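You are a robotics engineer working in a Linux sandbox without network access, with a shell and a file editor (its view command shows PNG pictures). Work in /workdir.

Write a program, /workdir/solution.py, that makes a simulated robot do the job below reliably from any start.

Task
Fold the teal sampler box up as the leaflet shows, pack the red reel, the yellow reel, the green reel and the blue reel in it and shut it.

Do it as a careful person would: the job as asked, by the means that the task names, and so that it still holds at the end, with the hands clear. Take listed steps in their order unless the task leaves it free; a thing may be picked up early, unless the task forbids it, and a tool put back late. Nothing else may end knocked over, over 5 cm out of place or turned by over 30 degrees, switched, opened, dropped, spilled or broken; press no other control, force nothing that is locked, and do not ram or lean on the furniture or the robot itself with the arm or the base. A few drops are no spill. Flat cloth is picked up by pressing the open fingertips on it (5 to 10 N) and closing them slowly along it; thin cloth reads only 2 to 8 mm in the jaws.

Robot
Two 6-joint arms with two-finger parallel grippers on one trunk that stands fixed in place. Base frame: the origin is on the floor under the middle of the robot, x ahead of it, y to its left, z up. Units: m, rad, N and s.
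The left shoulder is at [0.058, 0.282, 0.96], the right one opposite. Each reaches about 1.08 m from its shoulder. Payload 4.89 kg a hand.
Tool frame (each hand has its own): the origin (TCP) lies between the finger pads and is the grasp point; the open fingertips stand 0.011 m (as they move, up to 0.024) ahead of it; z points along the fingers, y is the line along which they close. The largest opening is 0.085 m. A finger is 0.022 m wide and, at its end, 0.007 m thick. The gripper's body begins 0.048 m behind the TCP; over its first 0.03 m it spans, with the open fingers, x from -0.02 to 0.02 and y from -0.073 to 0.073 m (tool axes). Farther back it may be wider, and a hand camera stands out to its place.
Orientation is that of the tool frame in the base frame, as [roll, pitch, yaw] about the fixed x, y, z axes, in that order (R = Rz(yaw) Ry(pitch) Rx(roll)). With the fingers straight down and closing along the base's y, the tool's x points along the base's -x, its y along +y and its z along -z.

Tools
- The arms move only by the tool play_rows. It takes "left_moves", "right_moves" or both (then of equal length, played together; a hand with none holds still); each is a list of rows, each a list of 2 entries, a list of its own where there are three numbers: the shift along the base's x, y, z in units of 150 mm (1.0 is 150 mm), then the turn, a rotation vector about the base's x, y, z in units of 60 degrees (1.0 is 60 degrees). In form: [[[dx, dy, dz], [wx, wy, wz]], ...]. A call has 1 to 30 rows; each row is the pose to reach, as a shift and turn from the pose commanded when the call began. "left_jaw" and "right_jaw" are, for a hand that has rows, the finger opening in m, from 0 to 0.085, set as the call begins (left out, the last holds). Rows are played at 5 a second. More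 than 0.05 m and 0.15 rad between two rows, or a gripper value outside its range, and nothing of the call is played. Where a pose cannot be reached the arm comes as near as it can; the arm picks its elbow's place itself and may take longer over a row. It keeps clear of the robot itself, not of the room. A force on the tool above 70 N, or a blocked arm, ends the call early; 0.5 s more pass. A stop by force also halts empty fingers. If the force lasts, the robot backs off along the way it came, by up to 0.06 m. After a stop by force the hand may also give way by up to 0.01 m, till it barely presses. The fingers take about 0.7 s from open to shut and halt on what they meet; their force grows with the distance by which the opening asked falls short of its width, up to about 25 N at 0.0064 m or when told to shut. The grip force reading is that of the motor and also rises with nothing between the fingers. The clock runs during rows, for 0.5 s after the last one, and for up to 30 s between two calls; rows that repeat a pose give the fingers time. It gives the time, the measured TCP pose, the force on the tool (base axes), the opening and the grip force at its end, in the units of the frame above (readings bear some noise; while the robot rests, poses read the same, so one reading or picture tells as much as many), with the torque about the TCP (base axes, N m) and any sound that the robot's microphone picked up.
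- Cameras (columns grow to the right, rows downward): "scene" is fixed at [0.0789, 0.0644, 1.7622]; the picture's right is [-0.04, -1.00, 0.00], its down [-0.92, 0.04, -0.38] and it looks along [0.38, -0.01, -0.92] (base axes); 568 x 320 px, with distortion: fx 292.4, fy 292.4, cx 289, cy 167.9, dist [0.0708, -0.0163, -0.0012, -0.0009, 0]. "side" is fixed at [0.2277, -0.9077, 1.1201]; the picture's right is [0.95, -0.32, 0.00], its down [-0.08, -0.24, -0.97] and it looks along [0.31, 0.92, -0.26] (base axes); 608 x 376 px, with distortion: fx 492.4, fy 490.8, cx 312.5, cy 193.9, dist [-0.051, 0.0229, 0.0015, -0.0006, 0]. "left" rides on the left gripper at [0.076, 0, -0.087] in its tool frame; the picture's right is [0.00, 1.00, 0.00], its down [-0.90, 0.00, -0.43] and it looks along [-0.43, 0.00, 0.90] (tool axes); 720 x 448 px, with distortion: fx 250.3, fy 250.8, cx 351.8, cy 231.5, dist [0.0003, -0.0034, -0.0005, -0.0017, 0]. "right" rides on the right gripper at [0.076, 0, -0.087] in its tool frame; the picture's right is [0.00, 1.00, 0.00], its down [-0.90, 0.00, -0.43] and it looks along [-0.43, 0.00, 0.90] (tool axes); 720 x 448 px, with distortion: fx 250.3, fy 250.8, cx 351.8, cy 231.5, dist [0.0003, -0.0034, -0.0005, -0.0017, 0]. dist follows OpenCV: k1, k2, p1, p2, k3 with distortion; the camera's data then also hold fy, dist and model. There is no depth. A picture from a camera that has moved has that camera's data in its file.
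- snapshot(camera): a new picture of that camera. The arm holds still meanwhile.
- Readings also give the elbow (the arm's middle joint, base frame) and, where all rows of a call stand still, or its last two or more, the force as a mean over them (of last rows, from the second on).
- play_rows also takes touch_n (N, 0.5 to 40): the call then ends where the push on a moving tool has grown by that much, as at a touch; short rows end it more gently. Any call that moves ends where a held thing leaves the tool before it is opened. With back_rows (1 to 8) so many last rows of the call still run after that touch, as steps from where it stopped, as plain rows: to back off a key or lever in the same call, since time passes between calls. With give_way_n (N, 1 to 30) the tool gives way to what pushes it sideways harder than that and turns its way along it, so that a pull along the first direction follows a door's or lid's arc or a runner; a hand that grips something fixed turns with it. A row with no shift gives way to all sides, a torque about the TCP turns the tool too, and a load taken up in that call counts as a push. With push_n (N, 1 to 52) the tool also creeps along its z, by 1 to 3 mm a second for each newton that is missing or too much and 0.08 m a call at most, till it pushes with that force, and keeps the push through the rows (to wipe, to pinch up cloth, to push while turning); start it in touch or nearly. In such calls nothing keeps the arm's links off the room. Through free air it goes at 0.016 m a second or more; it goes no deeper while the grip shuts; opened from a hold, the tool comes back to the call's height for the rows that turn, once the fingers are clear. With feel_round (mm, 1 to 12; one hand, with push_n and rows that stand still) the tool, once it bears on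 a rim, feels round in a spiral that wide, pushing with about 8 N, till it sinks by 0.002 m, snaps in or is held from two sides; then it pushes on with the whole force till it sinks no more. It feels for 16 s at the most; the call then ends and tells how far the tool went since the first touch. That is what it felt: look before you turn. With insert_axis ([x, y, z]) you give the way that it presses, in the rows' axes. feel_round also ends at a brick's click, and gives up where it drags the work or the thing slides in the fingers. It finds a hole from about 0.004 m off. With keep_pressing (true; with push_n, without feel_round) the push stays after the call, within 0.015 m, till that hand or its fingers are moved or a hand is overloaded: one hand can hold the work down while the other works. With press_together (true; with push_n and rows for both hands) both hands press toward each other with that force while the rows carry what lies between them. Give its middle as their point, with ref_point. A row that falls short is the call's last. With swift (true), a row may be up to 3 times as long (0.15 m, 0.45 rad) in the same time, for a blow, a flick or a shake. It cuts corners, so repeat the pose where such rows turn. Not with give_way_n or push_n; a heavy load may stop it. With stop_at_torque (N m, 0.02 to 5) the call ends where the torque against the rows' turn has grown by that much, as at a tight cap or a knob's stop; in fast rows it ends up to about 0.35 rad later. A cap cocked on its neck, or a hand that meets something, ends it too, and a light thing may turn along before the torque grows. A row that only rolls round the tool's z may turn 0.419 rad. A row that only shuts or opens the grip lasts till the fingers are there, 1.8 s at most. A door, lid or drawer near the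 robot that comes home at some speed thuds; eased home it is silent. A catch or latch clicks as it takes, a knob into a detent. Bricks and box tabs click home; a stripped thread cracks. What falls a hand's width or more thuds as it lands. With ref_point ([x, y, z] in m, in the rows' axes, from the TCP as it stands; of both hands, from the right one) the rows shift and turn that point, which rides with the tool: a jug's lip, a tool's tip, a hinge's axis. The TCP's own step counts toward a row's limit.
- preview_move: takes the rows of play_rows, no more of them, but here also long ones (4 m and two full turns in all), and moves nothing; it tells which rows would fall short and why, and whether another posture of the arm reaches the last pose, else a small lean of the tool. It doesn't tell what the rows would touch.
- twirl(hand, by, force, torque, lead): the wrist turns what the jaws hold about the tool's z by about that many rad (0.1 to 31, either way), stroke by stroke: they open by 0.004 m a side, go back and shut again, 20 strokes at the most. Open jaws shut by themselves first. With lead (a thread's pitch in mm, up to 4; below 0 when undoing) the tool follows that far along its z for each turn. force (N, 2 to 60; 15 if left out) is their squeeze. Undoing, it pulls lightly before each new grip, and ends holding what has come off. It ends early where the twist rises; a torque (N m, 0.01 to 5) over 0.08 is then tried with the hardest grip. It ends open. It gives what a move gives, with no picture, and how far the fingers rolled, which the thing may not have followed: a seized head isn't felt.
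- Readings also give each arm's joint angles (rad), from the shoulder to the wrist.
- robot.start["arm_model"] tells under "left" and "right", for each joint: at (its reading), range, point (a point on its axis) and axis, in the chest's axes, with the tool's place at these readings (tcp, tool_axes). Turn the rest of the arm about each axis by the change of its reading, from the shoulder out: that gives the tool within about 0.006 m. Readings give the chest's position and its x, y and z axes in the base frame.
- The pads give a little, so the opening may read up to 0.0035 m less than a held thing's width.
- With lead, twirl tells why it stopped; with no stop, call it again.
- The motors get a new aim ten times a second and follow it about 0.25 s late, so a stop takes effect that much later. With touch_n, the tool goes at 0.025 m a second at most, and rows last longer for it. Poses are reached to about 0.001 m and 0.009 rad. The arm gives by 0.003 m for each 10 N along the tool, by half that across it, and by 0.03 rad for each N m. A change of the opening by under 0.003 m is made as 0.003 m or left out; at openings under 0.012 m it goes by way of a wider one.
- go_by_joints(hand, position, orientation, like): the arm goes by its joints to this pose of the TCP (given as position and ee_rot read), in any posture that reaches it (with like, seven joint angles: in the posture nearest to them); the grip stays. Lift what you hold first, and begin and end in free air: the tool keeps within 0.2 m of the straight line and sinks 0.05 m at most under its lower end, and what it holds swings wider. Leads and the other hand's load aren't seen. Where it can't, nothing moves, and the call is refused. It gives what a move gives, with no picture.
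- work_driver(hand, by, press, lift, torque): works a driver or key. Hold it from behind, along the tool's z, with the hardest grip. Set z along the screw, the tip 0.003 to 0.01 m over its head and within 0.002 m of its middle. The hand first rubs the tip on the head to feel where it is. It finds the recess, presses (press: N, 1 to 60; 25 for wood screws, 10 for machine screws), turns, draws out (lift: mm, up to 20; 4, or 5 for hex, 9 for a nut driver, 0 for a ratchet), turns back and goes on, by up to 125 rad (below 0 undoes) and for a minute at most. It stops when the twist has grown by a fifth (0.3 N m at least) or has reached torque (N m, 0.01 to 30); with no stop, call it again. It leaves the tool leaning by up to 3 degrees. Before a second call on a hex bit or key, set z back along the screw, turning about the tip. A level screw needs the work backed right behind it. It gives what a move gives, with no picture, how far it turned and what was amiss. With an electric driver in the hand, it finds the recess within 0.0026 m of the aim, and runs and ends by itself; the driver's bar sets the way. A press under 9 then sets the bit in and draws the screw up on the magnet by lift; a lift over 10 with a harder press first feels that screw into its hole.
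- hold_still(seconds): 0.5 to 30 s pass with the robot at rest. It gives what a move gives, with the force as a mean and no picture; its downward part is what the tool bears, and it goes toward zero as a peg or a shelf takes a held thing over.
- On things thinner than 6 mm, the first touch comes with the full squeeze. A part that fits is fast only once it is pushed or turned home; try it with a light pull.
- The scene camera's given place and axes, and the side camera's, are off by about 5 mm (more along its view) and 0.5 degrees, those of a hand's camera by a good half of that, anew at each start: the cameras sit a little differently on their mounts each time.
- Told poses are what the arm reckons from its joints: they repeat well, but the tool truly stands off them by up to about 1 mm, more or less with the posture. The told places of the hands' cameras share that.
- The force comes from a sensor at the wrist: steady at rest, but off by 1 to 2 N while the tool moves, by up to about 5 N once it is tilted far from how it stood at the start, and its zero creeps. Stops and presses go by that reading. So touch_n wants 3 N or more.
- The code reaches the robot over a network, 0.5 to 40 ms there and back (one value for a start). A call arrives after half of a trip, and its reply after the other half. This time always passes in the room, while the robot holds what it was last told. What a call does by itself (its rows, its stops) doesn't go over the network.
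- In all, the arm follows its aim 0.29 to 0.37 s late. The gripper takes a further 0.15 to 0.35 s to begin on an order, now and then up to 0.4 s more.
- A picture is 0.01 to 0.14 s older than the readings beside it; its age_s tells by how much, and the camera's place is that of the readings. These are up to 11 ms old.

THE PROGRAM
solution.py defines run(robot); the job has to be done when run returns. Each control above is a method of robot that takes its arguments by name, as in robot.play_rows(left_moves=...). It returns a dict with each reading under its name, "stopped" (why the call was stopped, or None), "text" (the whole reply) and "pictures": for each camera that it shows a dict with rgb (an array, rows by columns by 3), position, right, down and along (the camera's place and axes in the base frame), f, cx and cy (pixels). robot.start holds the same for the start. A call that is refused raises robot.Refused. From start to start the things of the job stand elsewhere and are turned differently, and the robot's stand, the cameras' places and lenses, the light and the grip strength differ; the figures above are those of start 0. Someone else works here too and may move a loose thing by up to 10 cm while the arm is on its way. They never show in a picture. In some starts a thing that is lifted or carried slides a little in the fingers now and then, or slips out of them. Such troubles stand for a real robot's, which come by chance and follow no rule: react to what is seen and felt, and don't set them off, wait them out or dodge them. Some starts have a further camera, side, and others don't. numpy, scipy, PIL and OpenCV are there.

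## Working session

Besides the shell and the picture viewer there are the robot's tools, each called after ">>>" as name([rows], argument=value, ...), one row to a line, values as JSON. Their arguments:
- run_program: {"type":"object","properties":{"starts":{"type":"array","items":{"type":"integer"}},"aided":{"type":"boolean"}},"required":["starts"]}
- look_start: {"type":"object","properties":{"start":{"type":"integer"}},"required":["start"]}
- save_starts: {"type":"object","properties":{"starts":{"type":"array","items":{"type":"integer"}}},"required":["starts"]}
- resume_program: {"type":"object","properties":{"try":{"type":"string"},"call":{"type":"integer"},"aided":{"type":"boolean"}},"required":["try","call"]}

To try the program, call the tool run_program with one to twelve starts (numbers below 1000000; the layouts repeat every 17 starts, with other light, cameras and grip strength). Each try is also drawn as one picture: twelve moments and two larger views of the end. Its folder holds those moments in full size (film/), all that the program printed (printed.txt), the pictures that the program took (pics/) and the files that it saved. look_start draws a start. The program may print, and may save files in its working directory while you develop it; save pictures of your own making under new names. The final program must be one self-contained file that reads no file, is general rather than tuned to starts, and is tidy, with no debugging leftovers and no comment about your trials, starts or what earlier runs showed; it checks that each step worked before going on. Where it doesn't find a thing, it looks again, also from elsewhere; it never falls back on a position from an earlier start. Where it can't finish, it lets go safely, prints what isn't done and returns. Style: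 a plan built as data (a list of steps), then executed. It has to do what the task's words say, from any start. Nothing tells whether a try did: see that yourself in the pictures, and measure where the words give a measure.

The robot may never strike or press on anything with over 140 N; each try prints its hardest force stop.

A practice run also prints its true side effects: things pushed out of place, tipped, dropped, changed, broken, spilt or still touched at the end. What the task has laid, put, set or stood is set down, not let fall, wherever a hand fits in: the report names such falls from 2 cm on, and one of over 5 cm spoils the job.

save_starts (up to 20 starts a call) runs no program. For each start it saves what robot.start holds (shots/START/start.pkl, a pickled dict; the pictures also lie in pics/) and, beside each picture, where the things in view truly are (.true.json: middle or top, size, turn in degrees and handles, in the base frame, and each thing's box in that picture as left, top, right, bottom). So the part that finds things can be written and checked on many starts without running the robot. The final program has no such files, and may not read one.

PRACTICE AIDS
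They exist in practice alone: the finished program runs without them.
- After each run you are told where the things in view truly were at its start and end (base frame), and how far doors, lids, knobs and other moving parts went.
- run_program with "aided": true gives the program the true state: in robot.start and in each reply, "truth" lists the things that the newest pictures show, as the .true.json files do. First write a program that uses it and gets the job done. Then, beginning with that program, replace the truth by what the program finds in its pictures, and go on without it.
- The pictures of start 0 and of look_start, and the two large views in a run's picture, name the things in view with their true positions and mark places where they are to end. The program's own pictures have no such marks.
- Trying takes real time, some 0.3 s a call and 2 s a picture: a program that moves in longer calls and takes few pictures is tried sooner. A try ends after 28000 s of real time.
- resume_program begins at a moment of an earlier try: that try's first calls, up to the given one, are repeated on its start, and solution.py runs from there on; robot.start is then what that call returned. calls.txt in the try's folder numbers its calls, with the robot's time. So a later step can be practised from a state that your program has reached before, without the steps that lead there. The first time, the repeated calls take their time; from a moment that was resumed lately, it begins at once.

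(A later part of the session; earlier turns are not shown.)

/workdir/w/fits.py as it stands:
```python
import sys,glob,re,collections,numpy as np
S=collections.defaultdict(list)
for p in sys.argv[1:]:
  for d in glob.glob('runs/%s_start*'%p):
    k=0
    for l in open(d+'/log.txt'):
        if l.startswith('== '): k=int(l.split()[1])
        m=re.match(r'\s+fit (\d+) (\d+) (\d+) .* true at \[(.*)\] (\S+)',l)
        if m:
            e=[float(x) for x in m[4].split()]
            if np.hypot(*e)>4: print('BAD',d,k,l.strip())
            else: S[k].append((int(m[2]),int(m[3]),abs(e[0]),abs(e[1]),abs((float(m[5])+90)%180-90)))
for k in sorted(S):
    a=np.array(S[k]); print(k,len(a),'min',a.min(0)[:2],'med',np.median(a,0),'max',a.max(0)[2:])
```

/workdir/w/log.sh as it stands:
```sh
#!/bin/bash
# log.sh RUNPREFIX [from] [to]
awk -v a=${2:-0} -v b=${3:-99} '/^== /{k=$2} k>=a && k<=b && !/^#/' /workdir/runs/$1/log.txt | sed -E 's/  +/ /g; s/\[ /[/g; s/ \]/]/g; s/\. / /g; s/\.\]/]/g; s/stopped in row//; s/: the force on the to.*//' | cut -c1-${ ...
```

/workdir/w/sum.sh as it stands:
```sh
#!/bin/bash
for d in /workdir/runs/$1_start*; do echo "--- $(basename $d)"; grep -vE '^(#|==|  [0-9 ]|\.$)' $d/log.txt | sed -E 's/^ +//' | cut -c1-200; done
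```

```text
truly, at the start (base frame, m): teal sampler box middle [0.426, -0.114, 0.746], turned -89.0 degrees; red reel middle [0.243, -0.002, 0.761], turned 136.0 degrees; teal sampler box inside top [0.428, -0.114, 0.748], turned -89.0 degrees; yellow reel middle [0.314, 0.056, 0.761], turned -95.0 degrees; green reel middle [0.459, 0.056, 0.761], turned -83.0 degrees; blue reel middle [0.562, 0.034, 0.761], turned -47.0 degrees; corner post middle [0.57, 0.235, 0.768], turned -90.0 degrees; corner post middle [0.57, 0.285, 0.768], turned -90.0 degrees; corner post middle [0.57, 0.185, 0.768], turned -90.0 degrees; side rail middle [0.62, 0.26, 0.753], turned -90.0 degrees; corner post middle [0.57, 0.335, 0.768], turned -90.0 degrees; side rail middle [0.668, 0.26, 0.753], turned -90.0 degrees; teal sampler box right back ear middle [0.522, -0.216, 0.746], turned to 0.0 degrees (shut 90.0, open 0.0); teal sampler box right lid wing middle [0.614, -0.204, 0.746], turned to 0.0 degrees (shut 90.0, open 0.0); end board middle [0.515, 0.11, 0.765], turned 0.0 degrees; teal sampler box right side middle [0.429, -0.219, 0.746], turned to 0.0 degrees (shut 90.0, open 0.0)
truly, at the end (base frame, m): teal sampler box middle [0.388, -0.144, 0.746], turned -87.0 degrees; red reel middle [0.365, -0.178, 0.764], turned -176.0 degrees; teal sampler box inside top [0.39, -0.144, 0.748], turned -87.0 degrees; yellow reel middle [0.421, -0.176, 0.764], turned -47.0 degrees; green reel middle [0.361, -0.114, 0.764], turned -59.0 degrees; blue reel middle [0.417, -0.11, 0.764], turned 92.0 degrees; teal sampler box right lid wing middle [0.397, -0.22, 0.775], turned to 94.4 degrees (shut 90.0, open 0.0); teal sampler box left lid wing middle [0.388, -0.068, 0.775], turned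 to 94.4 degrees (shut 90.0, open 0.0); teal sampler box right side middle [0.393, -0.226, 0.769], turned to 89.2 degrees (shut 90.0, open 0.0); teal sampler box left back ear middle [0.453, -0.084, 0.769], turned to 89.3 degrees (shut 90.0, open 0.0); teal sampler box left side middle [0.383, -0.063, 0.769], turned to 89.2 degrees (shut 90.0, open 0.0); teal sampler box right back ear middle [0.46, -0.197, 0.769], turned to 89.3 degrees (shut 90.0, open 0.0); teal sampler box lid middle [0.395, -0.144, 0.792], turned to 92.6 degrees (shut 90.0, open 0.0); teal sampler box back wall middle [0.461, -0.14, 0.769], turned to 87.2 degrees (shut 90.0, open 0.0); teal sampler box right front ear middle [0.323, -0.201, 0.769], turned to 89.6 degrees (shut 90.0, open 0.0); teal sampler box left front ear middle [0.317, -0.095, 0.769], turned to 89.6 degrees (shut 90.0, open 0.0)
truly, parts that move: teal sampler box right back ear turns from 90 (shut) to 0 (open) degrees: 0 at the start, -52.4 to 169.3 on the way, 89.3 at the end; teal sampler box right lid wing turns from 90 (shut) to 0 (open) degrees: 0 at the start, 0 to 170.9 on the way, 94.4 at the end; teal sampler box right side turns from 90 (shut) to 0 (open) degrees: 0 at the start, 0 to 152.8 on the way, 89.2 at the end; teal sampler box left back ear turns from 90 (shut) to 0 (open) degrees: 0 at the start, -51.7 to 165.7 on the way, 89.3 at the end; teal sampler box left side turns from 90 (shut) to 0 (open) degrees: 0 at the start, 0 to 152.5 on the way, 89.2 at the end; teal sampler box left lid wing turns from 90 (shut) to 0 (open) degrees: 0 at the start, 0 to 170.3 on the way, 94.4 at the end; teal sampler box back wall turns from 90 (shut) to 0 (open) degrees: -0 at the start, -0.6 to 90.5 on the way, 87.2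 at the end; teal sampler box lid turns from 90 (shut) to 0 (open) degrees: 0 at the start, -2.1 to 92.6 on the way, 92.6 at the end
DONE 436.8

start 222: the program ran to its end; ended at 426 s after 215 calls; force stops 0; side effects: none; picture: runs/043_start222/film.png
truly, at the start (base frame, m): teal sampler box middle [0.546, -0.007, 0.746], turned -96.0 degrees; red reel middle [0.444, 0.173, 0.761], turned -43.0 degrees; teal sampler box inside top [0.548, -0.007, 0.748], turned -96.0 degrees; yellow reel middle [0.782, 0.162, 0.761], turned 96.0 degrees; green reel middle [0.605, 0.197, 0.761], turned -83.0 degrees; blue reel middle [0.691, 0.139, 0.761], turned -107.0 degrees; show tray middle [0.541, 0.41, 0.757], turned -90.0 degrees; corner post middle [0.72, 0.435, 0.768], turned -90.0 degrees; corner post middle [0.72, 0.485, 0.768], turned -90.0 degrees; corner post middle [0.72, 0.385, 0.768], turned -90.0 degrees; corner post middle [0.72, 0.335, 0.768], turned -90.0 degrees; teal sampler box right lid wing middle [0.721, -0.12, 0.746], turned to 0.0 degrees (shut 90.0, open 0.0); teal sampler box right back ear middle [0.629, -0.12, 0.746], turned to 0.0 degrees (shut 90.0, open 0.0); side rail middle [0.77, 0.41, 0.753], turned -90.0 degrees; end board middle [0.665, 0.26, 0.765], turned 0.0 degrees; end board middle [0.48, 0.26, 0.765], turned 0.0 degrees
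truly, at the end (base frame, m): teal sampler box middle [0.544, -0.007, 0.746], turned -94.0 degrees; red reel middle [0.518, -0.038, 0.764], turned -2.0 degrees; teal sampler box inside top [0.546, -0.007, 0.748], turned -94.0 degrees; yellow reel middle [0.573, -0.041, 0.764], turned 137.0 degrees; green reel middle [0.523, 0.029, 0.764], turned -66.0 degrees; blue reel middle [0.58, 0.025, 0.764], turned -42.0 degrees; teal sampler box left lid wing middle [0.554, 0.068, 0.775], turned to 93.6 degrees (shut 90.0, open 0.0); teal sampler box right lid wing middle [0.543, -0.083, 0.775], turned to 94.5 degrees (shut 90.0, open 0.0); teal sampler box right back ear middle [0.609, -0.068, 0.769], turned to 89.5 degrees (shut 90.0, open 0.0); teal sampler box left side middle [0.55, 0.074, 0.769], turned to 89.1 degrees (shut 90.0, open 0.0); teal sampler box right side middle [0.539, -0.089, 0.769], turned to 89.1 degrees (shut 90.0, open 0.0); teal sampler box left back ear middle [0.616, 0.044, 0.769], turned to 89.5 degrees (shut 90.0, open 0.0); teal sampler box lid middle [0.551, -0.008, 0.792], turned to 92.6 degrees (shut 90.0, open 0.0); teal sampler box back wall middle [0.617, -0.012, 0.769], turned to 87.2 degrees (shut 90.0, open 0.0); teal sampler box left front ear middle [0.48, 0.05, 0.769], turned to 89.6 degrees (shut 90.0, open 0.0); teal sampler box right front ear middle [0.472, -0.056, 0.769], turned to 89.6 degrees (shut 90.0, open 0.0)
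truly, parts that move: teal sampler box right lid wing turns from 90 (shut) to 0 (open) degrees: 0 at the start, 0 to 170.2 on the way, 94.5 at the end; teal sampler box right back ear turns from 90 (shut) to 0 (open) degrees: 0 at the start, -57.6 to 165.5 on the way, 89.5 at the end; teal sampler box left back ear turns from 90 (shut) to 0 (open) degrees: 0 at the start, -46.8 to 170.3 on the way, 89.5 at the end; teal sampler box left side turns from 90 (shut) to 0 (open) degrees: 0 at the start, 0 to 151.2 on the way, 89.1 at the end; teal sampler box right side turns from 90 (shut) to 0 (open) degrees: 0 at the start, 0 to 154.3 on the way, 89.1 at the end; teal sampler box back wall turns from 90 (shut) to 0 (open) degrees: -0 at the start, -0.6 to 90.6 on the way, 87.2 at the end; teal sampler box left lid wing turns from 90 (shut) to 0 (open) degrees: 0 at the start, 0 to 168.8 on the way, 93.6 at the end; teal sampler box left front ear turns from 90 (shut) to 0 (open) degrees: -0 at the start, -46.8 to 161.2 on the way, 89.6 at the end
DONE 426.4

start 240: the program ran to its end; ended at 424 s after 218 calls; force stops 0; side effects: none; picture: runs/043_start240/film.png
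truly, at the start (base frame, m): teal sampler box middle [0.567, -0.058, 0.746], turned -103.0 degrees; red reel middle [0.443, 0.15, 0.761], turned 85.0 degrees; teal sampler box inside top [0.569, -0.059, 0.748], turned -103.0 degrees; yellow reel middle [0.531, 0.153, 0.761], turned -93.0 degrees; green reel middle [0.602, 0.155, 0.761], turned -94.0 degrees; blue reel middle [0.683, 0.106, 0.761], turned -100.0 degrees; corner post middle [0.72, 0.435, 0.768], turned -90.0 degrees; corner post middle [0.72, 0.385, 0.768], turned -90.0 degrees; corner post middle [0.72, 0.335, 0.768], turned -90.0 degrees; side rail middle [0.77, 0.36, 0.753], turned -90.0 degrees; corner post middle [0.72, 0.285, 0.768], turned -90.0 degrees; side rail middle [0.818, 0.36, 0.753], turned -90.0 degrees; show tray middle [0.541, 0.36, 0.757], turned -90.0 degrees; teal sampler box right side middle [0.544, -0.16, 0.746], turned to 0.0 degrees (shut 90.0, open 0.0); show tray leaflet middle [0.954, 0.475, 0.884], turned -90.0 degrees; teal sampler box right front ear middle [0.45, -0.138, 0.746], turned to -0.0 degrees (shut 90.0, open 0.0)
truly, at the end (base frame, m): teal sampler box middle [0.542, -0.056, 0.746], turned -102.0 degrees; red reel middle [0.512, -0.085, 0.764], turned 120.0 degrees; teal sampler box inside top [0.543, -0.057, 0.748], turned -102.0 degrees; yellow reel middle [0.568, -0.096, 0.764], turned -60.0 degrees; green reel middle [0.527, -0.02, 0.764], turned -85.0 degrees; blue reel middle [0.582, -0.031, 0.764], turned -91.0 degrees; teal sampler box left lid wing middle [0.561, 0.017, 0.775], turned to 95.3 degrees (shut 90.0, open 0.0); teal sampler box right back ear middle [0.597, -0.126, 0.769], turned to 89.4 degrees (shut 90.0, open 0.0); teal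 sampler box left side middle [0.558, 0.024, 0.769], turned to 89.1 degrees (shut 90.0, open 0.0); teal sampler box right lid wing middle [0.53, -0.132, 0.775], turned to 93.3 degrees (shut 90.0, open 0.0); teal sampler box right side middle [0.525, -0.137, 0.769], turned to 89.1 degrees (shut 90.0, open 0.0); teal sampler box left back ear middle [0.62, -0.015, 0.769], turned to 89.4 degrees (shut 90.0, open 0.0); teal sampler box lid middle [0.549, -0.058, 0.792], turned to 92.6 degrees (shut 90.0, open 0.0); teal sampler box back wall middle [0.613, -0.071, 0.769], turned to 87.2 degrees (shut 90.0, open 0.0); teal sampler box left front ear middle [0.486, 0.01, 0.769], turned to 89.6 degrees (shut 90.0, open 0.0); teal sampler box wall top middle [0.475, -0.043, 0.792], turned to 83.1 degrees (shut 90.0, open 0.0)
truly, parts that move: teal sampler box right side turns from 90 (shut) to 0 (open) degrees: 0 at the start, 0 to 152.1 on the way, 89.1 at the end; teal sampler box right front ear turns from 90 (shut) to 0 (open) degrees: -0 at the start, -50.3 to 155.9 on the way, 89.6 at the end; teal sampler box right back ear turns from 90 (shut) to 0 (open) degrees: 0 at the start, -50.2 to 167.8 on the way, 89.4 at the end; teal sampler box left back ear turns from 90 (shut) to 0 (open) degrees: 0 at the start, -38.5 to 168.7 on the way, 89.4 at the end; teal sampler box left side turns from 90 (shut) to 0 (open) degrees: 0 at the start, 0 to 149.1 on the way, 89.1 at the end; teal sampler box right lid wing turns from 90 (shut) to 0 (open) degrees: 0 at the start, 0 to 168.3 on the way, 93.3 at the end; teal sampler box back wall turns from 90 (shut) to 0 (open) degrees: -0 at the start, -0.6 to 90.5 on the way, 87.2 at the end; teal sampler box lid turns from 90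 (shut) to 0 (open) degrees: 0 at the start, -0.2 to 92.6 on the way, 92.6 at the end
DONE 423.9

start 258: the program ran to its end; ended at 431 s after 226 calls; force stops 0; side effects: none; picture: runs/043_start258/film.png
truly, at the start (base frame, m): teal sampler box middle [0.421, 0.0, 0.746], turned -90.0 degrees; red reel middle [0.26, 0.142, 0.761], turned -161.0 degrees; teal sampler box inside top [0.423, 0.0, 0.748], turned -90.0 degrees; yellow reel middle [0.359, 0.176, 0.761], turned -84.0 degrees; green reel middle [0.469, 0.205, 0.761], turned -97.0 degrees; blue reel middle [0.551, 0.201, 0.761], turned -110.0 degrees; corner post middle [0.57, 0.385, 0.768], turned -90.0 degrees; corner post middle [0.57, 0.335, 0.768], turned -90.0 degrees; corner post middle [0.57, 0.435, 0.768], turned -90.0 degrees; side rail middle [0.62, 0.41, 0.753], turned -90.0 degrees; end board middle [0.515, 0.26, 0.765], turned 0.0 degrees; corner post middle [0.57, 0.485, 0.768], turned -90.0 degrees; side rail middle [0.668, 0.41, 0.753], turned -90.0 degrees; light switch rocker middle [0.886, -0.1, 1.143], turned to 7.0 degrees (shut -7.0, open 7.0); show tray middle [0.391, 0.41, 0.757], turned -90.0 degrees; show tray leaflet middle [0.804, 0.525, 0.884], turned -90.0 degrees
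truly, at the end (base frame, m): teal sampler box middle [0.375, 0.001, 0.746], turned -89.0 degrees; red reel middle [0.353, -0.032, 0.764], turned -115.0 degrees; teal sampler box inside top [0.376, 0.001, 0.748], turned -89.0 degrees; yellow reel middle [0.409, -0.031, 0.764], turned -38.0 degrees; green reel middle [0.35, 0.034, 0.764], turned -68.0 degrees; blue reel middle [0.407, 0.036, 0.764], turned -64.0 degrees; teal sampler box right lid wing middle [0.38, -0.074, 0.775], turned to 94.3 degrees (shut 90.0, open 0.0); teal sampler box left lid wing middle [0.378, 0.077, 0.775], turned to 94.1 degrees (shut 90.0, open 0.0); teal sampler box right side middle [0.376, -0.08, 0.769], turned to 89.1 degrees (shut 90.0, open 0.0); teal sampler box left back ear middle [0.442, 0.059, 0.769], turned to 89.3 degrees (shut 90.0, open 0.0); teal sampler box left side middle [0.373, 0.083, 0.769], turned to 89.1 degrees (shut 90.0, open 0.0); teal sampler box right back ear middle [0.444, -0.054, 0.769], turned to 89.3 degrees (shut 90.0, open 0.0); teal sampler box lid middle [0.382, 0.002, 0.791], turned to 92.8 degrees (shut 90.0, open 0.0); teal sampler box back wall middle [0.447, 0.003, 0.769], turned to 87.2 degrees (shut 90.0, open 0.0); teal sampler box right front ear middle [0.307, -0.053, 0.769], turned to 89.6 degrees (shut 90.0, open 0.0); teal sampler box left front ear middle [0.305, 0.054, 0.769], turned to 89.6 degrees (shut 90.0, open 0.0)
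truly, parts that move: light switch rocker turns from -7 (shut) to 7 (open) degrees: 7 at the start, 7 to 7 on the way, 7 at the end; teal sampler box left back ear turns from 90 (shut) to 0 (open) degrees: 0 at the start, -52.3 to 166.9 on the way, 89.3 at the end; teal sampler box right back ear turns from 90 (shut) to 0 (open) degrees: 0 at the start, -52 to 167.1 on the way, 89.3 at the end; teal sampler box left side turns from 90 (shut) to 0 (open) degrees: 0 at the start, 0 to 152.7 on the way, 89.1 at the end; teal sampler box right side turns from 90 (shut) to 0 (open) degrees: 0 at the start, 0 to 152.6 on the way, 89.1 at the end; teal sampler box right lid wing turns from 90 (shut) to 0 (open) degrees: 0 at the start, 0 to 170.9 on the way, 94.3 at the end; teal sampler box left lid wing turns from 90 (shut) to 0 (open) degrees: 0 at the start, 0 to 169.4 on the way, 94.1 at the end; teal sampler box back wall turns from 90 (shut) to 0 (open) degrees: -0 at the start, -0.7 to 90.5 on the way, 87.2 at the end
DONE 431.3

start 211: the program ran to its end; ended at 421 s after 204 calls; force stops 0; side effects: none; picture: runs/043_start211/film.png
truly, at the start (base frame, m): teal sampler box middle [0.526, -0.167, 0.746], turned 70.0 degrees; red reel middle [0.286, 0.053, 0.761], turned -97.0 degrees; teal sampler box inside top [0.524, -0.166, 0.748], turned 70.0 degrees; yellow reel middle [0.355, 0.058, 0.761], turned -86.0 degrees; green reel middle [0.456, 0.023, 0.761], turned -82.0 degrees; blue reel middle [0.546, 0.002, 0.761], turned 173.0 degrees; corner post middle [0.57, 0.185, 0.768], turned -90.0 degrees; teal sampler box left front ear middle [0.581, -0.298, 0.746], turned to -0.0 degrees (shut 90.0, open 0.0); corner post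 middle [0.57, 0.235, 0.768], turned -90.0 degrees; side rail middle [0.668, 0.26, 0.753], turned -90.0 degrees; side rail middle [0.62, 0.26, 0.753], turned -90.0 degrees; light switch rocker middle [0.886, -0.25, 1.143], turned to 7.0 degrees (shut -7.0, open 7.0); corner post middle [0.57, 0.285, 0.768], turned -90.0 degrees; teal sampler box inner wall middle [0.663, -0.217, 0.746], turned to 0.0 degrees (shut 90.0, open 0.0); show tray leaflet middle [0.803, 0.375, 0.884], turned -90.0 degrees; teal sampler box wall top middle [0.639, -0.208, 0.746], turned to -0.0 degrees (shut 90.0, open 0.0)
truly, at the end (base frame, m): teal sampler box middle [0.525, -0.17, 0.746], turned 69.0 degrees; red reel middle [0.535, -0.21, 0.764], turned 17.0 degrees; teal sampler box inside top [0.523, -0.169, 0.748], turned 69.0 degrees; yellow reel middle [0.483, -0.189, 0.764], turned -62.0 degrees; green reel middle [0.558, -0.148, 0.764], turned 56.0 degrees; blue reel middle [0.506, -0.128, 0.764], turned 173.0 degrees; teal sampler box right lid wing middle [0.548, -0.098, 0.775], turned to 95.4 degrees (shut 90.0, open 0.0); teal sampler box wall top middle [0.589, -0.194, 0.792], turned to 88.5 degrees (shut 90.0, open 0.0); teal sampler box left front ear middle [0.57, -0.244, 0.769], turned to 89.6 degrees (shut 90.0, open 0.0); teal sampler box right side middle [0.554, -0.094, 0.769], turned to 89.8 degrees (shut 90.0, open 0.0); teal sampler box left lid wing middle [0.494, -0.239, 0.775], turned to 94.3 degrees (shut 90.0, open 0.0); teal sampler box lid flap middle [0.581, -0.191, 0.774], turned to 86.8 degrees (shut 90.0, open 0.0); teal sampler box left side middle [0.496, -0.246, 0.769], turned to 89.8 degrees (shut 90.0, open 0.0); teal sampler box front wall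 middle [0.592, -0.195, 0.769], turned to 89.3 degrees (shut 90.0, open 0.0); teal sampler box inner wall middle [0.586, -0.193, 0.77], turned to 90.5 degrees (shut 90.0, open 0.0); teal sampler box lid middle [0.518, -0.167, 0.792], turned to 92.7 degrees (shut 90.0, open 0.0)
truly, parts that move: teal sampler box left front ear turns from 90 (shut) to 0 (open) degrees: -0 at the start, -54.2 to 155.5 on the way, 89.6 at the end; light switch rocker turns from -7 (shut) to 7 (open) degrees: 7 at the start, 7 to 7 on the way, 7 at the end; teal sampler box inner wall turns from 90 (shut) to 0 (open) degrees: 0 at the start, 0 to 108.7 on the way, 90.5 at the end; teal sampler box wall top turns from 90 (shut) to 0 (open) degrees: -0 at the start, -0 to 96.6 on the way, 88.5 at the end; teal sampler box left side turns from 90 (shut) to 0 (open) degrees: 0 at the start, 0 to 153.3 on the way, 89.8 at the end; teal sampler box right back ear turns from 90 (shut) to 0 (open) degrees: 0 at the start, -46.9 to 164.4 on the way, 89.4 at the end; teal sampler box right side turns from 90 (shut) to 0 (open) degrees: 0 at the start, 0 to 151.3 on the way, 89.8 at the end; teal sampler box left back ear turns from 90 (shut) to 0 (open) degrees: 0 at the start, -54.1 to 165.6 on the way, 89.5 at the end
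DONE 420.6

start 208: the program ran to its end; ended at 470 s after 234 calls; force stops 0; side effects: none; picture: runs/043_start208/film.png
truly, at the start (base frame, m): teal sampler box middle [0.381, -0.181, 0.746], turned -101.0 degrees; red reel middle [0.276, 0.024, 0.761], turned 145.0 degrees; teal sampler box inside top [0.383, -0.181, 0.748], turned -101.0 degrees; yellow reel middle [0.361, 0.027, 0.761], turned -65.0 degrees; green reel middle [0.44, 0.063, 0.761], turned -92.0 degrees; blue reel middle [0.533, 0.055, 0.761], turned -37.0 degrees; corner post middle [0.57, 0.185, 0.768], turned -90.0 degrees; corner post middle [0.57, 0.235, 0.768], turned -90.0 degrees; end board middle [0.515, 0.11, 0.765], turned 0.0 degrees; teal sampler box right back ear middle [0.453, -0.301, 0.746], turned to 0.0 degrees (shut 90.0, open 0.0); teal sampler box right lid wing middle [0.545, -0.309, 0.746], turned to 0.0 degrees (shut 90.0, open 0.0); teal sampler box back wall middle [0.474, -0.199, 0.746], turned to -0.0 degrees (shut 90.0, open 0.0); corner post middle [0.57, 0.285, 0.768], turned -90.0 degrees; teal sampler box lid middle [0.561, -0.217, 0.746], turned to -0.0 degrees (shut 90.0, open 0.0); side rail middle [0.62, 0.26, 0.753], turned -90.0 degrees; teal sampler box right side middle [0.361, -0.283, 0.746], turned to -0.0 degrees (shut 90.0, open 0.0)
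truly, at the end (base frame, m): teal sampler box middle [0.404, -0.174, 0.746], turned -101.0 degrees; red reel middle [0.376, -0.202, 0.764], turned -92.0 degrees; teal sampler box inside top [0.406, -0.174, 0.748], turned -101.0 degrees; yellow reel middle [0.431, -0.213, 0.764], turned -31.0 degrees; green reel middle [0.388, -0.136, 0.764], turned -80.0 degrees; blue reel middle [0.443, -0.148, 0.764], turned 22.0 degrees; teal sampler box left lid wing middle [0.423, -0.101, 0.775], turned to 95.0 degrees (shut 90.0, open 0.0); teal sampler box right back ear middle [0.461, -0.242, 0.769], turned to 89.3 degrees (shut 90.0, open 0.0); teal sampler box left side middle [0.42, -0.094, 0.769], turned to 89.1 degrees (shut 90.0, open 0.0); teal sampler box right lid wing middle [0.394, -0.249, 0.775], turned to 94.2 degrees (shut 90.0, open 0.0); teal sampler box right side middle [0.389, -0.254, 0.769], turned to 89.1 degrees (shut 90.0, open 0.0); teal sampler box left back ear middle [0.482, -0.132, 0.769], turned to 89.3 degrees (shut 90.0, open 0.0); teal sampler box lid middle [0.411, -0.175, 0.792], turned to 92.6 degrees (shut 90.0, open 0.0); teal sampler box back wall middle [0.476, -0.188, 0.769], turned to 87.2 degrees (shut 90.0, open 0.0); teal sampler box left front ear middle [0.347, -0.109, 0.769], turned to 89.6 degrees (shut 90.0, open 0.0); teal sampler box wall top middle [0.337, -0.161, 0.792], turned to 86.2 degrees (shut 90.0, open 0.0)
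truly, parts that move: teal sampler box right back ear turns from 90 (shut) to 0 (open) degrees: 0 at the start, -54.4 to 167.3 on the way, 89.3 at the end; teal sampler box right lid wing turns from 90 (shut) to 0 (open) degrees: 0 at the start, 0 to 170.1 on the way, 94.2 at the end; teal sampler box back wall turns from 90 (shut) to 0 (open) degrees: -0 at the start, -0.6 to 90.6 on the way, 87.2 at the end; teal sampler box lid turns from 90 (shut) to 0 (open) degrees: -0 at the start, -2.7 to 92.6 on the way, 92.6 at the end; teal sampler box right side turns from 90 (shut) to 0 (open) degrees: -0 at the start, -0 to 153.3 on the way, 89.1 at the end; teal sampler box left back ear turns from 90 (shut) to 0 (open) degrees: 0 at the start, -48.8 to 166.7 on the way, 89.3 at the end; teal sampler box left side turns from 90 (shut) to 0 (open) degrees: 0 at the start, 0 to 151.8 on the way, 89.1 at the end; teal sampler box left lid wing turns from 90 (shut) to 0 (open) degrees: 0 at the start, 0 to 170.8 on the way, 95 at the end
DONE 470.3
```

```bash
cd /workdir && mkdir -p bak && cp -r src bak/src_043 && bash w/sum.sh 043; grep -h NEAR runs/043_start*/log.txt | cut -c1-100 | awk '{print $2}' | sort | uniq -c; python3 w/fits.py 043 | tail -15
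```

```text
--- 043_start201
DONE 428.3
--- 043_start204
DONE 436.8
--- 043_start208
pack the red reel: the reel slipped out of the fingers
DONE 470.3
--- 043_start211
DONE 420.6
--- 043_start212
DONE 447.0
--- 043_start215
DONE 430.4
--- 043_start216
DONE 436.2
--- 043_start222
DONE 426.4
--- 043_start24
DONE 418.2
--- 043_start240
DONE 423.9
--- 043_start258
DONE 431.3
--- 043_start55
DONE 427.9
      8 fold_up:872
0 36 min [223. 145.] med [6.045e+02 3.150e+02 6.500e-01 4.500e-01 2.000e-01] max [1.8 1.5 0.7]
1 11 min [257. 164.] med [2.61e+02 1.92e+02 8.00e-01 5.00e-01 2.00e-01] max [1.5 1.6 0.5]
2 12 min [192. 146.] med [2.025e+02 1.690e+02 5.000e-01 3.500e-01 2.000e-01] max [1.7 1.  0.6]
3 12 min [137. 114.] med [142.5  160.5    0.5    0.45   0.25] max [1.7 1.5 0.7]
4 12 min [135.  99.] med [145.5  145.5    0.55   0.25   0.3 ] max [1.7 1.6 0.7]
5 12 min [137. 113.] med [146.   154.     0.45   0.4    0.25] max [1.6 1.5 0.6]
6 12 min [116. 119.] med [139.   161.     0.8    1.5    0.25] max [2.8 2.4 0.6]
7 16 min [114. 106.] med [144.   162.     0.65   1.2    0.35] max [2.  2.  0.6]
8 12 min [ 91. 100.] med [113.   146.5    0.95   1.25   0.2 ] max [2.1 2.9 0.7]
9 12 min [68. 86.] med [ 93.   136.     0.55   1.05   0.25] max [2.4 2.9 0.6]
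10 12 min [37. 74.] med [52.5 78.   1.1  1.8  0.2] max [2.7 2.3 0.7]
11 12 min [36. 35.] med [54.   37.    0.65  0.9   0.35] max [2.5 1.9 0.6]
12 1 min [70. 38.] med [70.  38.   0.1  0.8  0.1] max [0.1 0.8 0.1]
16 12 min [36. 35.] med [54.5 37.   0.5  0.9  0.3] max [2.6 1.8 0.6]
```

```bash
cd /workdir && cat src/a_model.py src/b_see.py
```

```text
"""Fold the teal sampler box, pack the four reels in it and shut it.

Lengths are in mm and angles in degrees, except where they go to the robot.
The box has its own axes: u across it toward the robot's right, v toward the
lid and w up from the table, with the origin under the middle of its floor.
"""
from collections import namedtuple

import cv2
import numpy as np
from scipy import ndimage
from scipy.optimize import least_squares
from scipy.spatial.transform import Rotation

HANDS = ("left", "right")
SIGN = {"left": -1, "right": 1}
OTHER = {"left": "right", "right": "left"}
COLOURS = ("red", "yellow", "green", "blue")
UP = np.array([0.0, 0.0, 1.0])


class Failed(Exception):
    """A step could not be done."""


def unit(vector):
    return np.asarray(vector, float) / np.linalg.norm(vector, axis=-1, keepdims=True)


def cos_sin(degrees):
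    return np.cos(np.radians(degrees)), np.sin(np.radians(degrees))


def at_height(points, height):
    points = np.asarray(points, float)
    return np.concatenate([points, np.full(points.shape[:-1] + (1,), height)], -1)


# ---------------------------------------------------------------- the things

CARD = 3.0
WALL = 45.3
REEL_RADIUS, REEL_HEIGHT = 22.0, 32.0


class Panel:
    """A panel of the flat blank: its crease, the way out from it, and the edges that can show."""

    def __init__(self, parent, crease, out, length, *cuts):
        self.parent, self.length = parent, length
        self.crease, self.out = np.array(crease, float), np.array(out, float)
        self.cuts = [np.array(cut, float) for cut in cuts]
        self.outline = np.concatenate(self.cuts)


def make_panels():
    def both_ends(*cut):
        return cut, [(-u, v) for u, v in cut[::-1]]

    def all_round(*cut):
        return list(cut) + both_ends(*cut)[1]

    panels = {
        "floor": Panel(None, (0, 0), (0, 1), 0, all_round((83.2, 71.5), (83.2, -73.2))),
        "front wall": Panel("floor", (0, -71.5), (0, -1), WALL, *both_ends((82, -71.5), (82, -116.8))),
        "wall top": Panel("front wall", (0, -116.8), (0, -1), 6.2, all_round((79, -123), (79, -115.8))),
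        "inner wall": Panel("wall top", (0, -123), (0, -1), 42.8, all_round(
            (78.5, -123), (75.5, -165.8), (60, -165.8), (60, -168.8), (29, -168.8), (29, -165.8))),
        "back wall": Panel("floor", (0, 71.5), (0, 1), WALL, *both_ends((81, 71.5), (81, 116.8))),
        "lid": Panel("back wall", (0, 116.8), (0, 1), 133.2, [(77, 116.8)], [(77, 250)], [(-77, 250)], [(-77, 116.8)]),
        "flap": Panel("lid", (0, 250), (0, 1), 36, all_round((71.6, 250), (60, 285.7))),
    }
    for hand, s in SIGN.items():
        def mirrored(*cut):
            return [(s * u, v) for u, v in cut]

        side = hand + " side"
        panels[side] = Panel("floor", (s * 81.5, 0), (s, 0), 45, mirrored((81.5, -68.5)),
                             mirrored((126.3, -68.5), (126.3, 68.5)), mirrored((81.5, 68.5)))
        panels[hand + " front ear"] = Panel(side, (s * 104, -68.5), (0, -1), 57, mirrored(
            (124.5, -68.5), (124.5, -107), (114, -126.6), (84, -126.6)), mirrored((84, -68.5)))
        panels[hand + " back ear"] = Panel(side, (s * 104, 68.5), (0, 1), 51, mirrored(
            (124.5, 68.5), (124.5, 101), (114, 120), (84, 120)), mirrored((84, 68.5)))
        panels[hand + " wing"] = Panel("lid", (s * 77, 196), (s, 0), 36.5, mirrored(
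            (77, 122.5), (90, 127.7), (102, 140), (113.6, 162.5), (113.6, 228.5), (77, 242)))
    return panels


PANELS = make_panels()


class Box:
    """Where the box lies and how far each of its creases is folded."""

    def __init__(self, x, y, heading, table):
        self.pose = np.array([x, y, heading], float)
        self.table = table
        self.facing = 1 if cos_sin(heading)[0] > 0 else -1
        self.angles = dict.fromkeys(PANELS, 0.0)

    def axes(self, pose=None):
        c, s = cos_sin((self.pose if pose is None else pose)[2])
        return np.array([[self.facing * s, -self.facing * c, 0], [c, s, 0], [0, 0, 1]])

    def to_base(self, points, pose=None):
        x, y, _ = self.pose if pose is None else pose
        return np.asarray(points, float) @ self.axes(pose) + (x, y, self.table)

    def from_base(self, points):
        return (np.asarray(points, float) - (*self.pose[:2], self.table)) @ self.axes().T

    def folded(self, name, points, angles=None):
        """Where points of a panel, given as on the flat blank, are once it is folded."""
        angles = {**self.angles, **(angles or {})}
        while PANELS[name].parent:
            panel = PANELS[name]
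            if angles[name]:
                pivot = at_height(panel.crease, CARD / 2)
                axis = np.cross(at_height(panel.out, 0), UP)
                turn = Rotation.from_rotvec(axis * np.radians(angles[name])).as_matrix()
                points = (points - pivot) @ turn.T + pivot
            name = panel.parent
        return points


# -------------------------------------------------------------------- seeing

class View:
    """A picture with its camera, a hand's own fingers blacked out.

    A mount is the shift and turn of a camera from its told place, in its own axes.
    """

    def __init__(self, camera, picture, mounts, opening=0):
        self.camera, self.mounts = camera, mounts
        self.place = 1000 * np.array(picture["position"], float)
        self.axes = np.array([picture[k] for k in ("right", "down", "along")], float)
        self.focal = np.array([picture["f"], picture.get("fy", picture["f"])])
        self.centre = np.array([picture["cx"], picture["cy"]])
        self.dist = (list(picture.get("dist", ())) + [0] * 5)[:5]
        self.rgb = cv2.GaussianBlur(np.asarray(picture["rgb"], np.float32), (0, 0), 0.6)
        if camera in HANDS:
            rows, columns = np.indices(self.rgb.shape[:2])
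            aside = np.abs(columns - self.centre[0]) / self.focal[0] - opening / 240
            below = (rows - self.centre[1]) / self.focal[1]
            hidden = (below > 0.06) & (aside < 0.12) | (below > 0.13 + 0.62 * np.maximum(aside, 0))
            self.rgb[hidden & ((aside > -0.04) | (below > 0.45))] = 0

    def project(self, points, mount=None):
        mount = self.mounts.get(self.camera, np.zeros(6)) if mount is None else mount
        turn = Rotation.from_rotvec(np.radians(mount[3:])).as_matrix()
        local = ((np.asarray(points) - self.place) @ self.axes.T - mount[:3]) @ turn
        depth = np.maximum(local[..., 2], 1.0)
        x, y = np.clip(local[..., 0] / depth, -2, 2), np.clip(local[..., 1] / depth, -2, 2)
        k1, k2, p1, p2, k3 = self.dist
        r2 = np.minimum(x * x + y * y, 3.5)
        scale = 1 + r2 * (k1 + r2 * (k2 + r2 * k3))
        bent = np.stack([x * scale + 2 * p1 * x * y + p2 * (r2 + 2 * x * x),
                         y * scale + 2 * p2 * x * y + p1 * (r2 + 2 * y * y)], -1)
        return bent * self.focal + self.centre

    def at_pixels(self, pixels):
        """The colours at a two-dimensional array of pixels; black outside the picture."""
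        return cv2.remap(self.rgb, pixels.astype(np.float32), None, cv2.INTER_LINEAR)

    def at_points(self, points):
        return self.at_pixels(self.project(points))


def tealness(rgb):
    """From 0 to 1: how much a colour is that of the card's face."""
    r, g, b = np.moveaxis(rgb, -1, 0)
    lead = (np.minimum(g, 1.25 * b) - r) / (np.maximum(g, b) + 8)
    return np.clip((lead - 0.1) / 0.25, 0, 1) * (b < 1.45 * g)


def grid(low, high, step):
    """Points that cover a rectangle, indexed by x and then y."""
    xs, ys = (np.arange(a, b, step) for a, b in zip(low, high))
    return np.stack(np.meshgrid(xs, ys, indexing="ij"), -1).astype(float)


def search_box(views, heights, headings=range(0, 360, 4), angles=None):
    """The best match of the box's shape, folded by these angles, with the teal in the views: (score, box)."""
    step, reach = 6, 44
    cells = grid((0, -800), (1200, 800), step)
    middle = np.array([0, 59, 0])
    outlines = [Box(0, 0, 0, 0).folded(name, at_height(panel.outline, CARD), angles) for name, panel in PANELS.items()]
    rise = np.median(np.concatenate(outlines)[:, 2])
    shapes = []
    for heading in headings:
        axes = Box(0, 0, heading, 0).axes()
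        shape = np.zeros((2 * reach + 1,) * 2, np.uint8)
        for outline in outlines:
            corners = ((outline - middle) @ axes)[:, 1::-1] / step + reach
            cv2.fillPoly(shape, [np.round(corners * 16).astype(np.int32)], 1, shift=4)
        rim = cv2.dilate(shape, np.ones((9, 9), np.uint8)) - shape
        shapes.append((heading, axes, (shape.astype(np.float32) - rim) / np.float32(shape.sum())))
    best = (-1, None)
    for height in heights:
        seen = [tealness(view.at_points(at_height(cells, height + rise))) for view in views]
        teal = ((np.max(seen, 0) + np.mean(seen, 0)) / 2).astype(np.float32)
        for heading, axes, shape in shapes:
            _, score, _, (j, i) = cv2.minMaxLoc(cv2.matchTemplate(teal, shape, cv2.TM_CCORR))
            if score > best[0]:
                best = (score, Box(*(cells[i + reach, j + reach] - (middle @ axes)[:2]), heading, height))
    return best


def cut_points(name, spacing=4):
    """Points along a panel's cut edges on the flat blank, and the way out of the panel at each."""
    panel, points, outward = PANELS[name], [], []
    for cut in panel.cuts:
        for a, b in zip(cut, cut[1:]):
            length = np.linalg.norm(b - a)
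            way = (b - a) / length
            normal = np.array([way[1], -way[0]])
            normal *= np.sign(normal @ (a - panel.outline.mean(0)))
            for distance in np.arange(3, length - 2.9, spacing):
                points.append(a + way * distance)
                outward.append(normal)
    return np.reshape(points, (-1, 2)), np.reshape(outward, (-1, 2))


CUTS = {name: cut_points(name) for name in PANELS}


def face_edges(box, view, names, angles=None):
    """The edges of those faces of the panels which the view sees.

    Gives points in the box's axes, their pixels, the way out across the edge in the
    picture, and how many pixels a millimetre of the face spans that way.
    """
    parts = []
    for name in names:
        middle, out = at_height(CUTS[name][0], CARD / 2), at_height(CUTS[name][1], 0)
        parts.append(box.folded(name, np.stack([middle, middle + UP, middle + out, middle + np.cross(out, UP)]), angles))
    middle, *neighbours = np.concatenate(parts, 1)
    upward, outward, lengthwise = neighbours - middle
    points = middle + upward * CARD / 2 * np.sign(np.sum((box.from_base(view.place) - middle) * upward, 1))[:, None]
    pixels, beyond, along = view.project(box.to_base([points, points + outward, points + lengthwise]))
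    normal = (along - pixels)[:, ::-1] * (1, -1) / (np.linalg.norm(along - pixels, axis=1)[:, None] + 1e-9)
    spread = np.sum(normal * (beyond - pixels), 1)
    return points, pixels, normal * np.sign(spread)[:, None], np.abs(spread)


def match_edges(box, view, names, reach):
    """Pair points on the panels' edges with the pixels, within reach mm, where the teal ends."""
    points, pixels, normal, spread = face_edges(box, view, names)
    span = np.maximum(2.5, reach * spread)
    offsets = np.arange(-np.ceil(span.max()) - 3, np.ceil(span.max()) + 3.1, 0.5)
    colours = view.at_pixels(pixels[:, None] + offsets[:, None] * normal[:, None])
    teal, lead = tealness(colours), colours @ np.array([-1, 0.5, 0.5])
    drop = lead[:, 2:-6] - lead[:, 6:-2]
    offsets = offsets[4:-4]
    likely = ((teal[:, :-8] > 0.6) & (teal[:, 8:] < 0.4) & (colours[:, 8:].max(-1) > 30)
              & (np.abs(offsets) <= span[:, None]))
    best = np.clip(np.argmax(drop * likely, 1), 1, len(offsets) - 2)
    each = np.arange(len(points))
    before, peak, after = (drop[each, best + k] for k in (-1, 0, 1))
    found = offsets[best] + 0.25 * np.clip((after - before) / np.maximum(2 * peak - before - after, 1e-3), -2, 2)
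    good = likely[each, best] & (peak > 6) & (spread > 0.15)
    return points[good], (pixels + found[:, None] * normal)[good], normal[good]


def fit_box(box, views, names, reaches=(6, 2.5, 1), mounts=False, table=False):
    """Move the box, and if asked the cameras' mounts and the table's height, onto the edges seen.

    Gives how many edge points agree with the result across u and across v.
    """
    known = views[0].mounts
    for reach in reaches:
        matches = [match_edges(box, view, names, reach) for view in views]
        start = np.concatenate([box.pose, [0]] + [known[hand] for hand in HANDS if mounts])

        def misses(x):
            lift = UP * x[3] * table
            trial = dict(zip(HANDS, x[4:].reshape(-1, 6)))
            return np.concatenate([
                np.sum((view.project(box.to_base(points, x[:3]) + lift, trial.get(view.camera)) - pixels) * normal, 1)
                for view, (points, pixels, normal) in zip(views, matches)])

        def cost(x):
            width = max(0.5, reach / 3)
            miss = misses(x)
            soft = np.sign(miss) * width * np.sqrt(np.log1p((miss / width) ** 2))
            return np.concatenate([soft, 0.05 * (x - start)[:4], (x[4:].reshape(-1, 2, 3) / [[3], [0.3]]).ravel()])

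        x = start + least_squares(lambda change: cost(start + change), 0 * start, method="lm", max_nfev=300).x
        agreeing = np.abs(misses(x)) < 1
        box.pose, box.table = x[:3], box.table + x[3] * table
        known.update(zip(HANDS, x[4:].reshape(-1, 6)))
    shifted = [np.abs(misses(np.concatenate([x[:2] + axis[:2], x[2:3], [0], x[4:]]))
                      - misses(np.concatenate([x[:3], [0], x[4:]]))) for axis in box.axes()[:2]]
    return np.sum(agreeing & (shifted[0] > shifted[1])), np.sum(agreeing & (shifted[0] <= shifted[1]))


def best_angles(box, views, names, candidates):
    """Of these sets of angles, the one at which the panels' edges best match those in the views."""
    scores, counts = 0, 15
    for view in views:
        _, pixels, normal, spread = map(np.stack, zip(*(face_edges(box, view, names, angles) for angles in candidates)))
        inside, outside = view.at_pixels(pixels - 1.6 * normal), view.at_pixels(pixels + 1.6 * normal)
        seen = (inside.max(-1) > 0) & (outside.max(-1) > 0)
        change = np.log((outside + 10) / (inside + 10))
        browner = np.clip((change[..., 0] - change[..., 2]) / 0.6, 0, 1)
        contrast = np.minimum(np.abs(change).max(-1) / 0.4, 1)
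        scores += np.sum(seen * tealness(inside) * (3 * browner + contrast) / 4 * np.minimum(0.5 + 2 * spread, 1), 1)
        counts += seen.sum(1)
    return candidates[np.argmax(scores / counts)]


def lid_angle(box, views):
    """The lid's angle at which two views agree best about its print, and how well, up to 1."""
    face = at_height(grid((-68, 128), (68, 240), 1.5), 0)
    best = (0, 0)
    for angle in np.arange(60, 100, 0.5):
        points = box.to_base(box.folded("lid", face, {"back wall": 89, "lid": angle}))
        shades = [view.at_points(points).sum(-1) for view in views]
        seen = ndimage.minimum_filter(np.minimum(*shades), 9) > 0
        if seen.mean() > 0.3:
            details = [(shade - ndimage.uniform_filter(shade, 9))[seen] for shade in shades]
            best = max(best, (np.corrcoef(details)[0, 1], angle))
    return best[::-1]


def find_border(views, box, heading):
    """The line where all views see the table's wood end, that way from the blank: (way out, distance along it)."""
    middle = box.to_base((0, 59, 0))[:2]
    distances = np.arange(40, 400, 2.0)
    best = (0.15, np.array(cos_sin(heading)), distances[-1])
    for turn in np.arange(-4.5, 4.6, 0.75):
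        way = np.array(cos_sin(heading + turn))
        cells = middle + distances[:, None, None] * way + np.arange(-220, 221, 5)[:, None] * way[::-1] * (1, -1)
        scores, weights = 0, 0.5
        for view in views:
            colours = view.at_points(at_height(cells, box.table))
            plain = ndimage.minimum_filter1d((colours.max(-1) > 0) & (tealness(colours) < 0.1), 9, axis=0)
            inside, outside = np.roll(colours, 1, 0) + 12, np.roll(colours, -1, 0) + 12
            wood = np.roll((colours[..., 0] > 1.15 * colours[..., 2]) & (colours[..., 0] > 45), 3, 0)
            contrast = np.minimum(np.abs(np.log(outside / inside)).max(-1) / 0.15, 1) ** 2
            share = ndimage.maximum_filter1d(np.sum(plain * wood * contrast, 1) / (plain.sum(1) + 5), 3)
            weight = np.minimum(plain.sum(1) / 30, 1)
            scores, weights = scores + weight * np.sqrt(share), weights + weight
        scores = ndimage.gaussian_filter1d(scores / weights, 1)[4:-4] ** 2
        if scores.max() > best[0]:
            best = (scores.max(), way, distances[4 + np.argmax(scores)])
    return best[1], best[2] + middle @ best[1]


def thread_colours(rgb):
    """Which pixels have the colour of each reel's thread."""
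    r, g, b = np.moveaxis(rgb + 4, -1, 0)
    return {"red": (g < 0.34 * r) & (b < 0.34 * r) & (r > 25),
            "yellow": (b < 0.32 * g) & (g > 0.4 * r) & (g < 0.97 * r) & (r > 40),
            "green": (g > 1.1 * r) & (b < 0.66 * g) & (r > 0.3 * g) & (g > 22),
            "blue": (b > 1.45 * g) & (b > 1.7 * r) & (b > 25)}


def ring(inner, outer, step):
    count = int(outer / step) + 1
    radius = np.hypot(*np.mgrid[-count:count + 1, -count:count + 1]) * step
    inside = ((radius >= inner) & (radius <= outer)).astype(np.float32)
    return inside / inside.sum()


def find_reel_tops(views, height, low, high):
    """Places between low and high where a plain wooden disc with a dark hole lies at this height."""
    step = 1.0
    cells = grid(low, high, step)
    total, weights = 0, 1e-9
    for view in views:
        colours = view.at_points(at_height(cells, height))
        shade = colours.min(-1)
        face = cv2.filter2D(shade, -1, ring(8, 18, step)) + 5
        rough = np.sqrt(np.maximum(cv2.filter2D((shade + 5) ** 2, -1, ring(8, 18, step)) - face ** 2, 0))
        score = np.clip((face - cv2.filter2D(shade + 5, -1, ring(0, 3.2, step)) - 1.5 * rough) / face, 0, 1)
        seen = cv2.filter2D(np.float32(colours.max(-1) > 40), -1, ring(8, 18, step)) > 0.97
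        drop = view.place[2] - height
        weight = seen * (drop / (np.sum((cells - view.place[:2]) ** 2, -1) + drop ** 2)) ** 2
        total, weights = total + weight * score, weights + weight
    score = total / weights
    tops = []
    for i, j in np.argwhere((score == ndimage.maximum_filter(score, 31)) & (score > 0.2)):
        near = np.s_[max(i - 3, 0):i + 4, max(j - 3, 0):j + 4]
        weight = np.maximum(score[near] - 0.6 * score[i, j], 0)
        tops.append(np.sum(cells[near] * weight[..., None], (0, 1)) / weight.sum())
    return tops


def thread_shares(views, place, height):
    """For a reel whose top is at this height, the share of its visible side that has each colour."""
    shares, weights = dict.fromkeys(COLOURS, 0.0), 0.5
    for view in views:
        toward = view.place - (*place, height)
        slant = np.hypot(*toward[:2]) / np.linalg.norm(toward)
        around = np.arctan2(toward[1], toward[0]) + np.linspace(-0.7, 0.7, 9)
        rim = place + (REEL_RADIUS - 2) * np.stack([np.cos(around), np.sin(around)], -1)
        colours = view.at_points(np.stack([at_height(rim, height - depth) for depth in range(12, 27, 2)]))
        if slant > 0.22 and colours.max(-1).min() > 0:
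            weight = slant * REEL_HEIGHT * view.focal[0] / np.linalg.norm(toward)
            weights += weight
            for colour, match in thread_colours(colours).items():
                shares[colour] += weight * match.mean()
    return {colour: share / weights for colour, share in shares.items()}


def thread_cover(views, colour, middles, axes):
    """For each pose of a reel: how well, up to 1, its thread matches a patch of this colour in the views."""
    def circles(normals):
        level = unit(np.cross(normals, (0.6, 0.8, 0.1)))[:, None]
        c, s = cos_sin(np.arange(0, 360, 24)[:, None])
        return c * level + s * np.cross(normals[:, None], level)

    outward = np.tile(circles(axes), (1, 5, 1))
    points = middles[:, None] + (REEL_RADIUS - 1.5) * outward + np.repeat(np.arange(-12, 13, 6), 15)[:, None] * axes[:, None]
    cover = 0
    for view in views:
        toward = unit(view.place - middles)
        area = np.maximum(np.sum(outward * toward[:, None], -1), 0) * np.pi
        colours = view.at_points(points)
        unhidden = (colours.max(-1) > 0) & (tealness(colours) < 0.5)
        around = thread_colours(view.at_points(middles[:, None] + 34 * circles(toward)))[colour]
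        cover += np.mean(area * np.where(thread_colours(colours)[colour], 1, -0.4 * unhidden), 1) - 2 * around.mean(1)
    return cover / len(views)


def fit_reel(views, colour, table, low, high):
    """The best pose between low and high for a reel that may lie in any way: (cover, middle, axis)."""
    cells = np.concatenate([at_height(grid(low, high, 8), table + w) for w in (14, 28, 50)])
    seeds = cells[np.any([thread_colours(view.at_points(cells))[colour] for view in views], 0)]
    if not len(seeds):
        return 0, None, None
    chance = np.random.default_rng(0)
    middles, axes = seeds, 0 * seeds
    for spread, count in ((10, 12000), (7, 3000), (5, 1500), (3, 1000), (2, 600), (1, 600)):
        picks = chance.integers(len(middles), size=count)
        middles = middles[picks] + chance.normal(0, spread, (count, 3))
        middles[:, 2] = np.maximum(middles[:, 2], table + REEL_HEIGHT / 2)
        axes = unit(axes[picks] + chance.normal(0, spread / 20, (count, 3)))
        cover = thread_cover(views, colour, middles, axes)
        best = np.argsort(-cover)[:count // 50]
        middles, axes = middles[best], axes[best]
    return cover.max(), middles[0], axes[0] * np.copysign(1, axes[0, 2])
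```

```bash
cd /workdir && W=230 bash w/log.sh 043_start208 12 12; grep -h NEAR runs/043_start*/log.txt | sed -E 's/  +/ /g' | cut -c1-160
```

```text
== 12 pack the red reel call 149 t 314.4
 150 take_reel:1101 l[-169.3 -164 80.4] F[0 0.5 0.4] o58.4 r[229.8 -30.2 125] F[-0.9 0.1 0.2] 
 top [277 23.9 760.9] [275.9 24.3 760.9]
 152 take_reel:1109 l[-168.9 -165.8 40.4] F[-0.3 -0.6 0.2] o58.4 
 153 touch:608 l[-168.7 -165.4 9.8] F[0 0.2 0.8] o58.4 
 154 grip:612 l[-168.5 -165.8 10.2] F[-0.5 0.5 0.2] o43.2 R=(275,24,763,0) 
 155 take_reel:1114 l[-168.9 -164.1 80.4] F[-1 0.4 0.1] o20.5 R=(265,14,761,0)  4 (left hand): the held thing left 
pack the red reel: the reel slipped out of the fingers
 156 rise:619 l[-169.2 -164.5 169.9] F[-0 -0.2 0] o20.5 r[229.4 -30.9 169.8] F[-0.3 -0.4 -0.5] 
 157 hover:627 l[-85.1 -30.2 124.5] F[0.1 0.5 0.5] r[84.5 -30 124.4] F[-0.4 -0 0.4] 
 fit 159 70 38 [403.8 -174.1 348.9] 744.9 true at [0.1 -0.8] -0.1
 reels 3 rygb 
 160 hover:627 l[-191.8 -143.8 159.5] F[-0.8 -0.7 -0.5] r[-26 -111 160.4] F[-0.2 -0.3 -0.6] 
 163 hover:627 l[-235.3 -81 159.7] F[0.4 0.4 0.7] r[-10 -36.1 160.5] F[0.5 0.2 0.2] 
 seek red 0.13 [266.5 14.5 761.6] [0.02, 0.1, 0.99] (265, 14, 761, 0)
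 reels 6 rygb 
 166 take_reel:1101 l[-158.2 -172.1 79.9] F[0.5 0.4 -0.9] o58.1 r[229.7 -29.7 160.4] F[-0.5 -0 0.2] 
 top [265.3 13.9 762.4] [266 13.9 762.4]
 168 take_reel:1109 l[-157.5 -171.7 42.2] F[0.4 -0.3 -0.1] o58.1 
 169 touch:608 l[-157.8 -171.7 10.4] F[-0.3 -0.5 -0.1] o58.1 
 170 grip:612 l[-157.6 -172 10.4] F[0.2 -0.2 -0.7] o43.2 
 171 take_reel:1114 l[-157.9 -172.4 80.1] F[-0 -1.2 -1.1] o43.2 R=(265,14,831,0) 
 172 pack_reel:1133 l[33.1 -22.8 80.1] F[0.7 -0.7 -0.3] o43.2 R=(376,-202,831,0) 
 173 touch:608 l[33.3 -23.4 12.5] F[0.4 0.1 0.6] o43.2 R=(376,-202,764,0)  20 (left hand)
 174 grip:612 l[33 -23.5 12.8] F[0 -0.6 0] o53.5 
 175 rise:619 l[33 -23.5 79.9] F[0.1 -0 -0.8] o54.1 
 top [374.9 -202 763.9] [375 -201.9 763.9]
 137 fold_up:872 r[ 8.1 240.4 24.1] F[-0.7 4. 0.5] lf=124.3 NEAR20
 135 fold_up:872 r[ 33.2 241.2 24.6] F[-0.2 3.2 0.8] lf=123.8 NEAR20
 120 fold_up:872 r[ 8.1 241.1 24.5] F[-0.6 3.3 0.1] lf=122.9 NEAR17
 131 fold_up:872 r[ 7.9 241. 24.4] F[-0.4 3.8 -0.2] lf=124.4 NEAR20
 132 fold_up:872 r[ 32.7 240.4 24.3] F[-1.4 3.7 0.9] lf=125.5 NEAR20
 122 fold_up:872 r[ 8.4 241.1 24. ] F[0.3 1.9 0.2] lf=121.5 NEAR17
 135 fold_up:872 r[ 8. 240.3 24.6] F[-0.6 3.6 1.2] lf=123.4 NEAR20
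 139 fold_up:872 r[ 33.4 240.4 24.8] F[-0.3 3.7 0.2] lf=122.5 NEAR20
```

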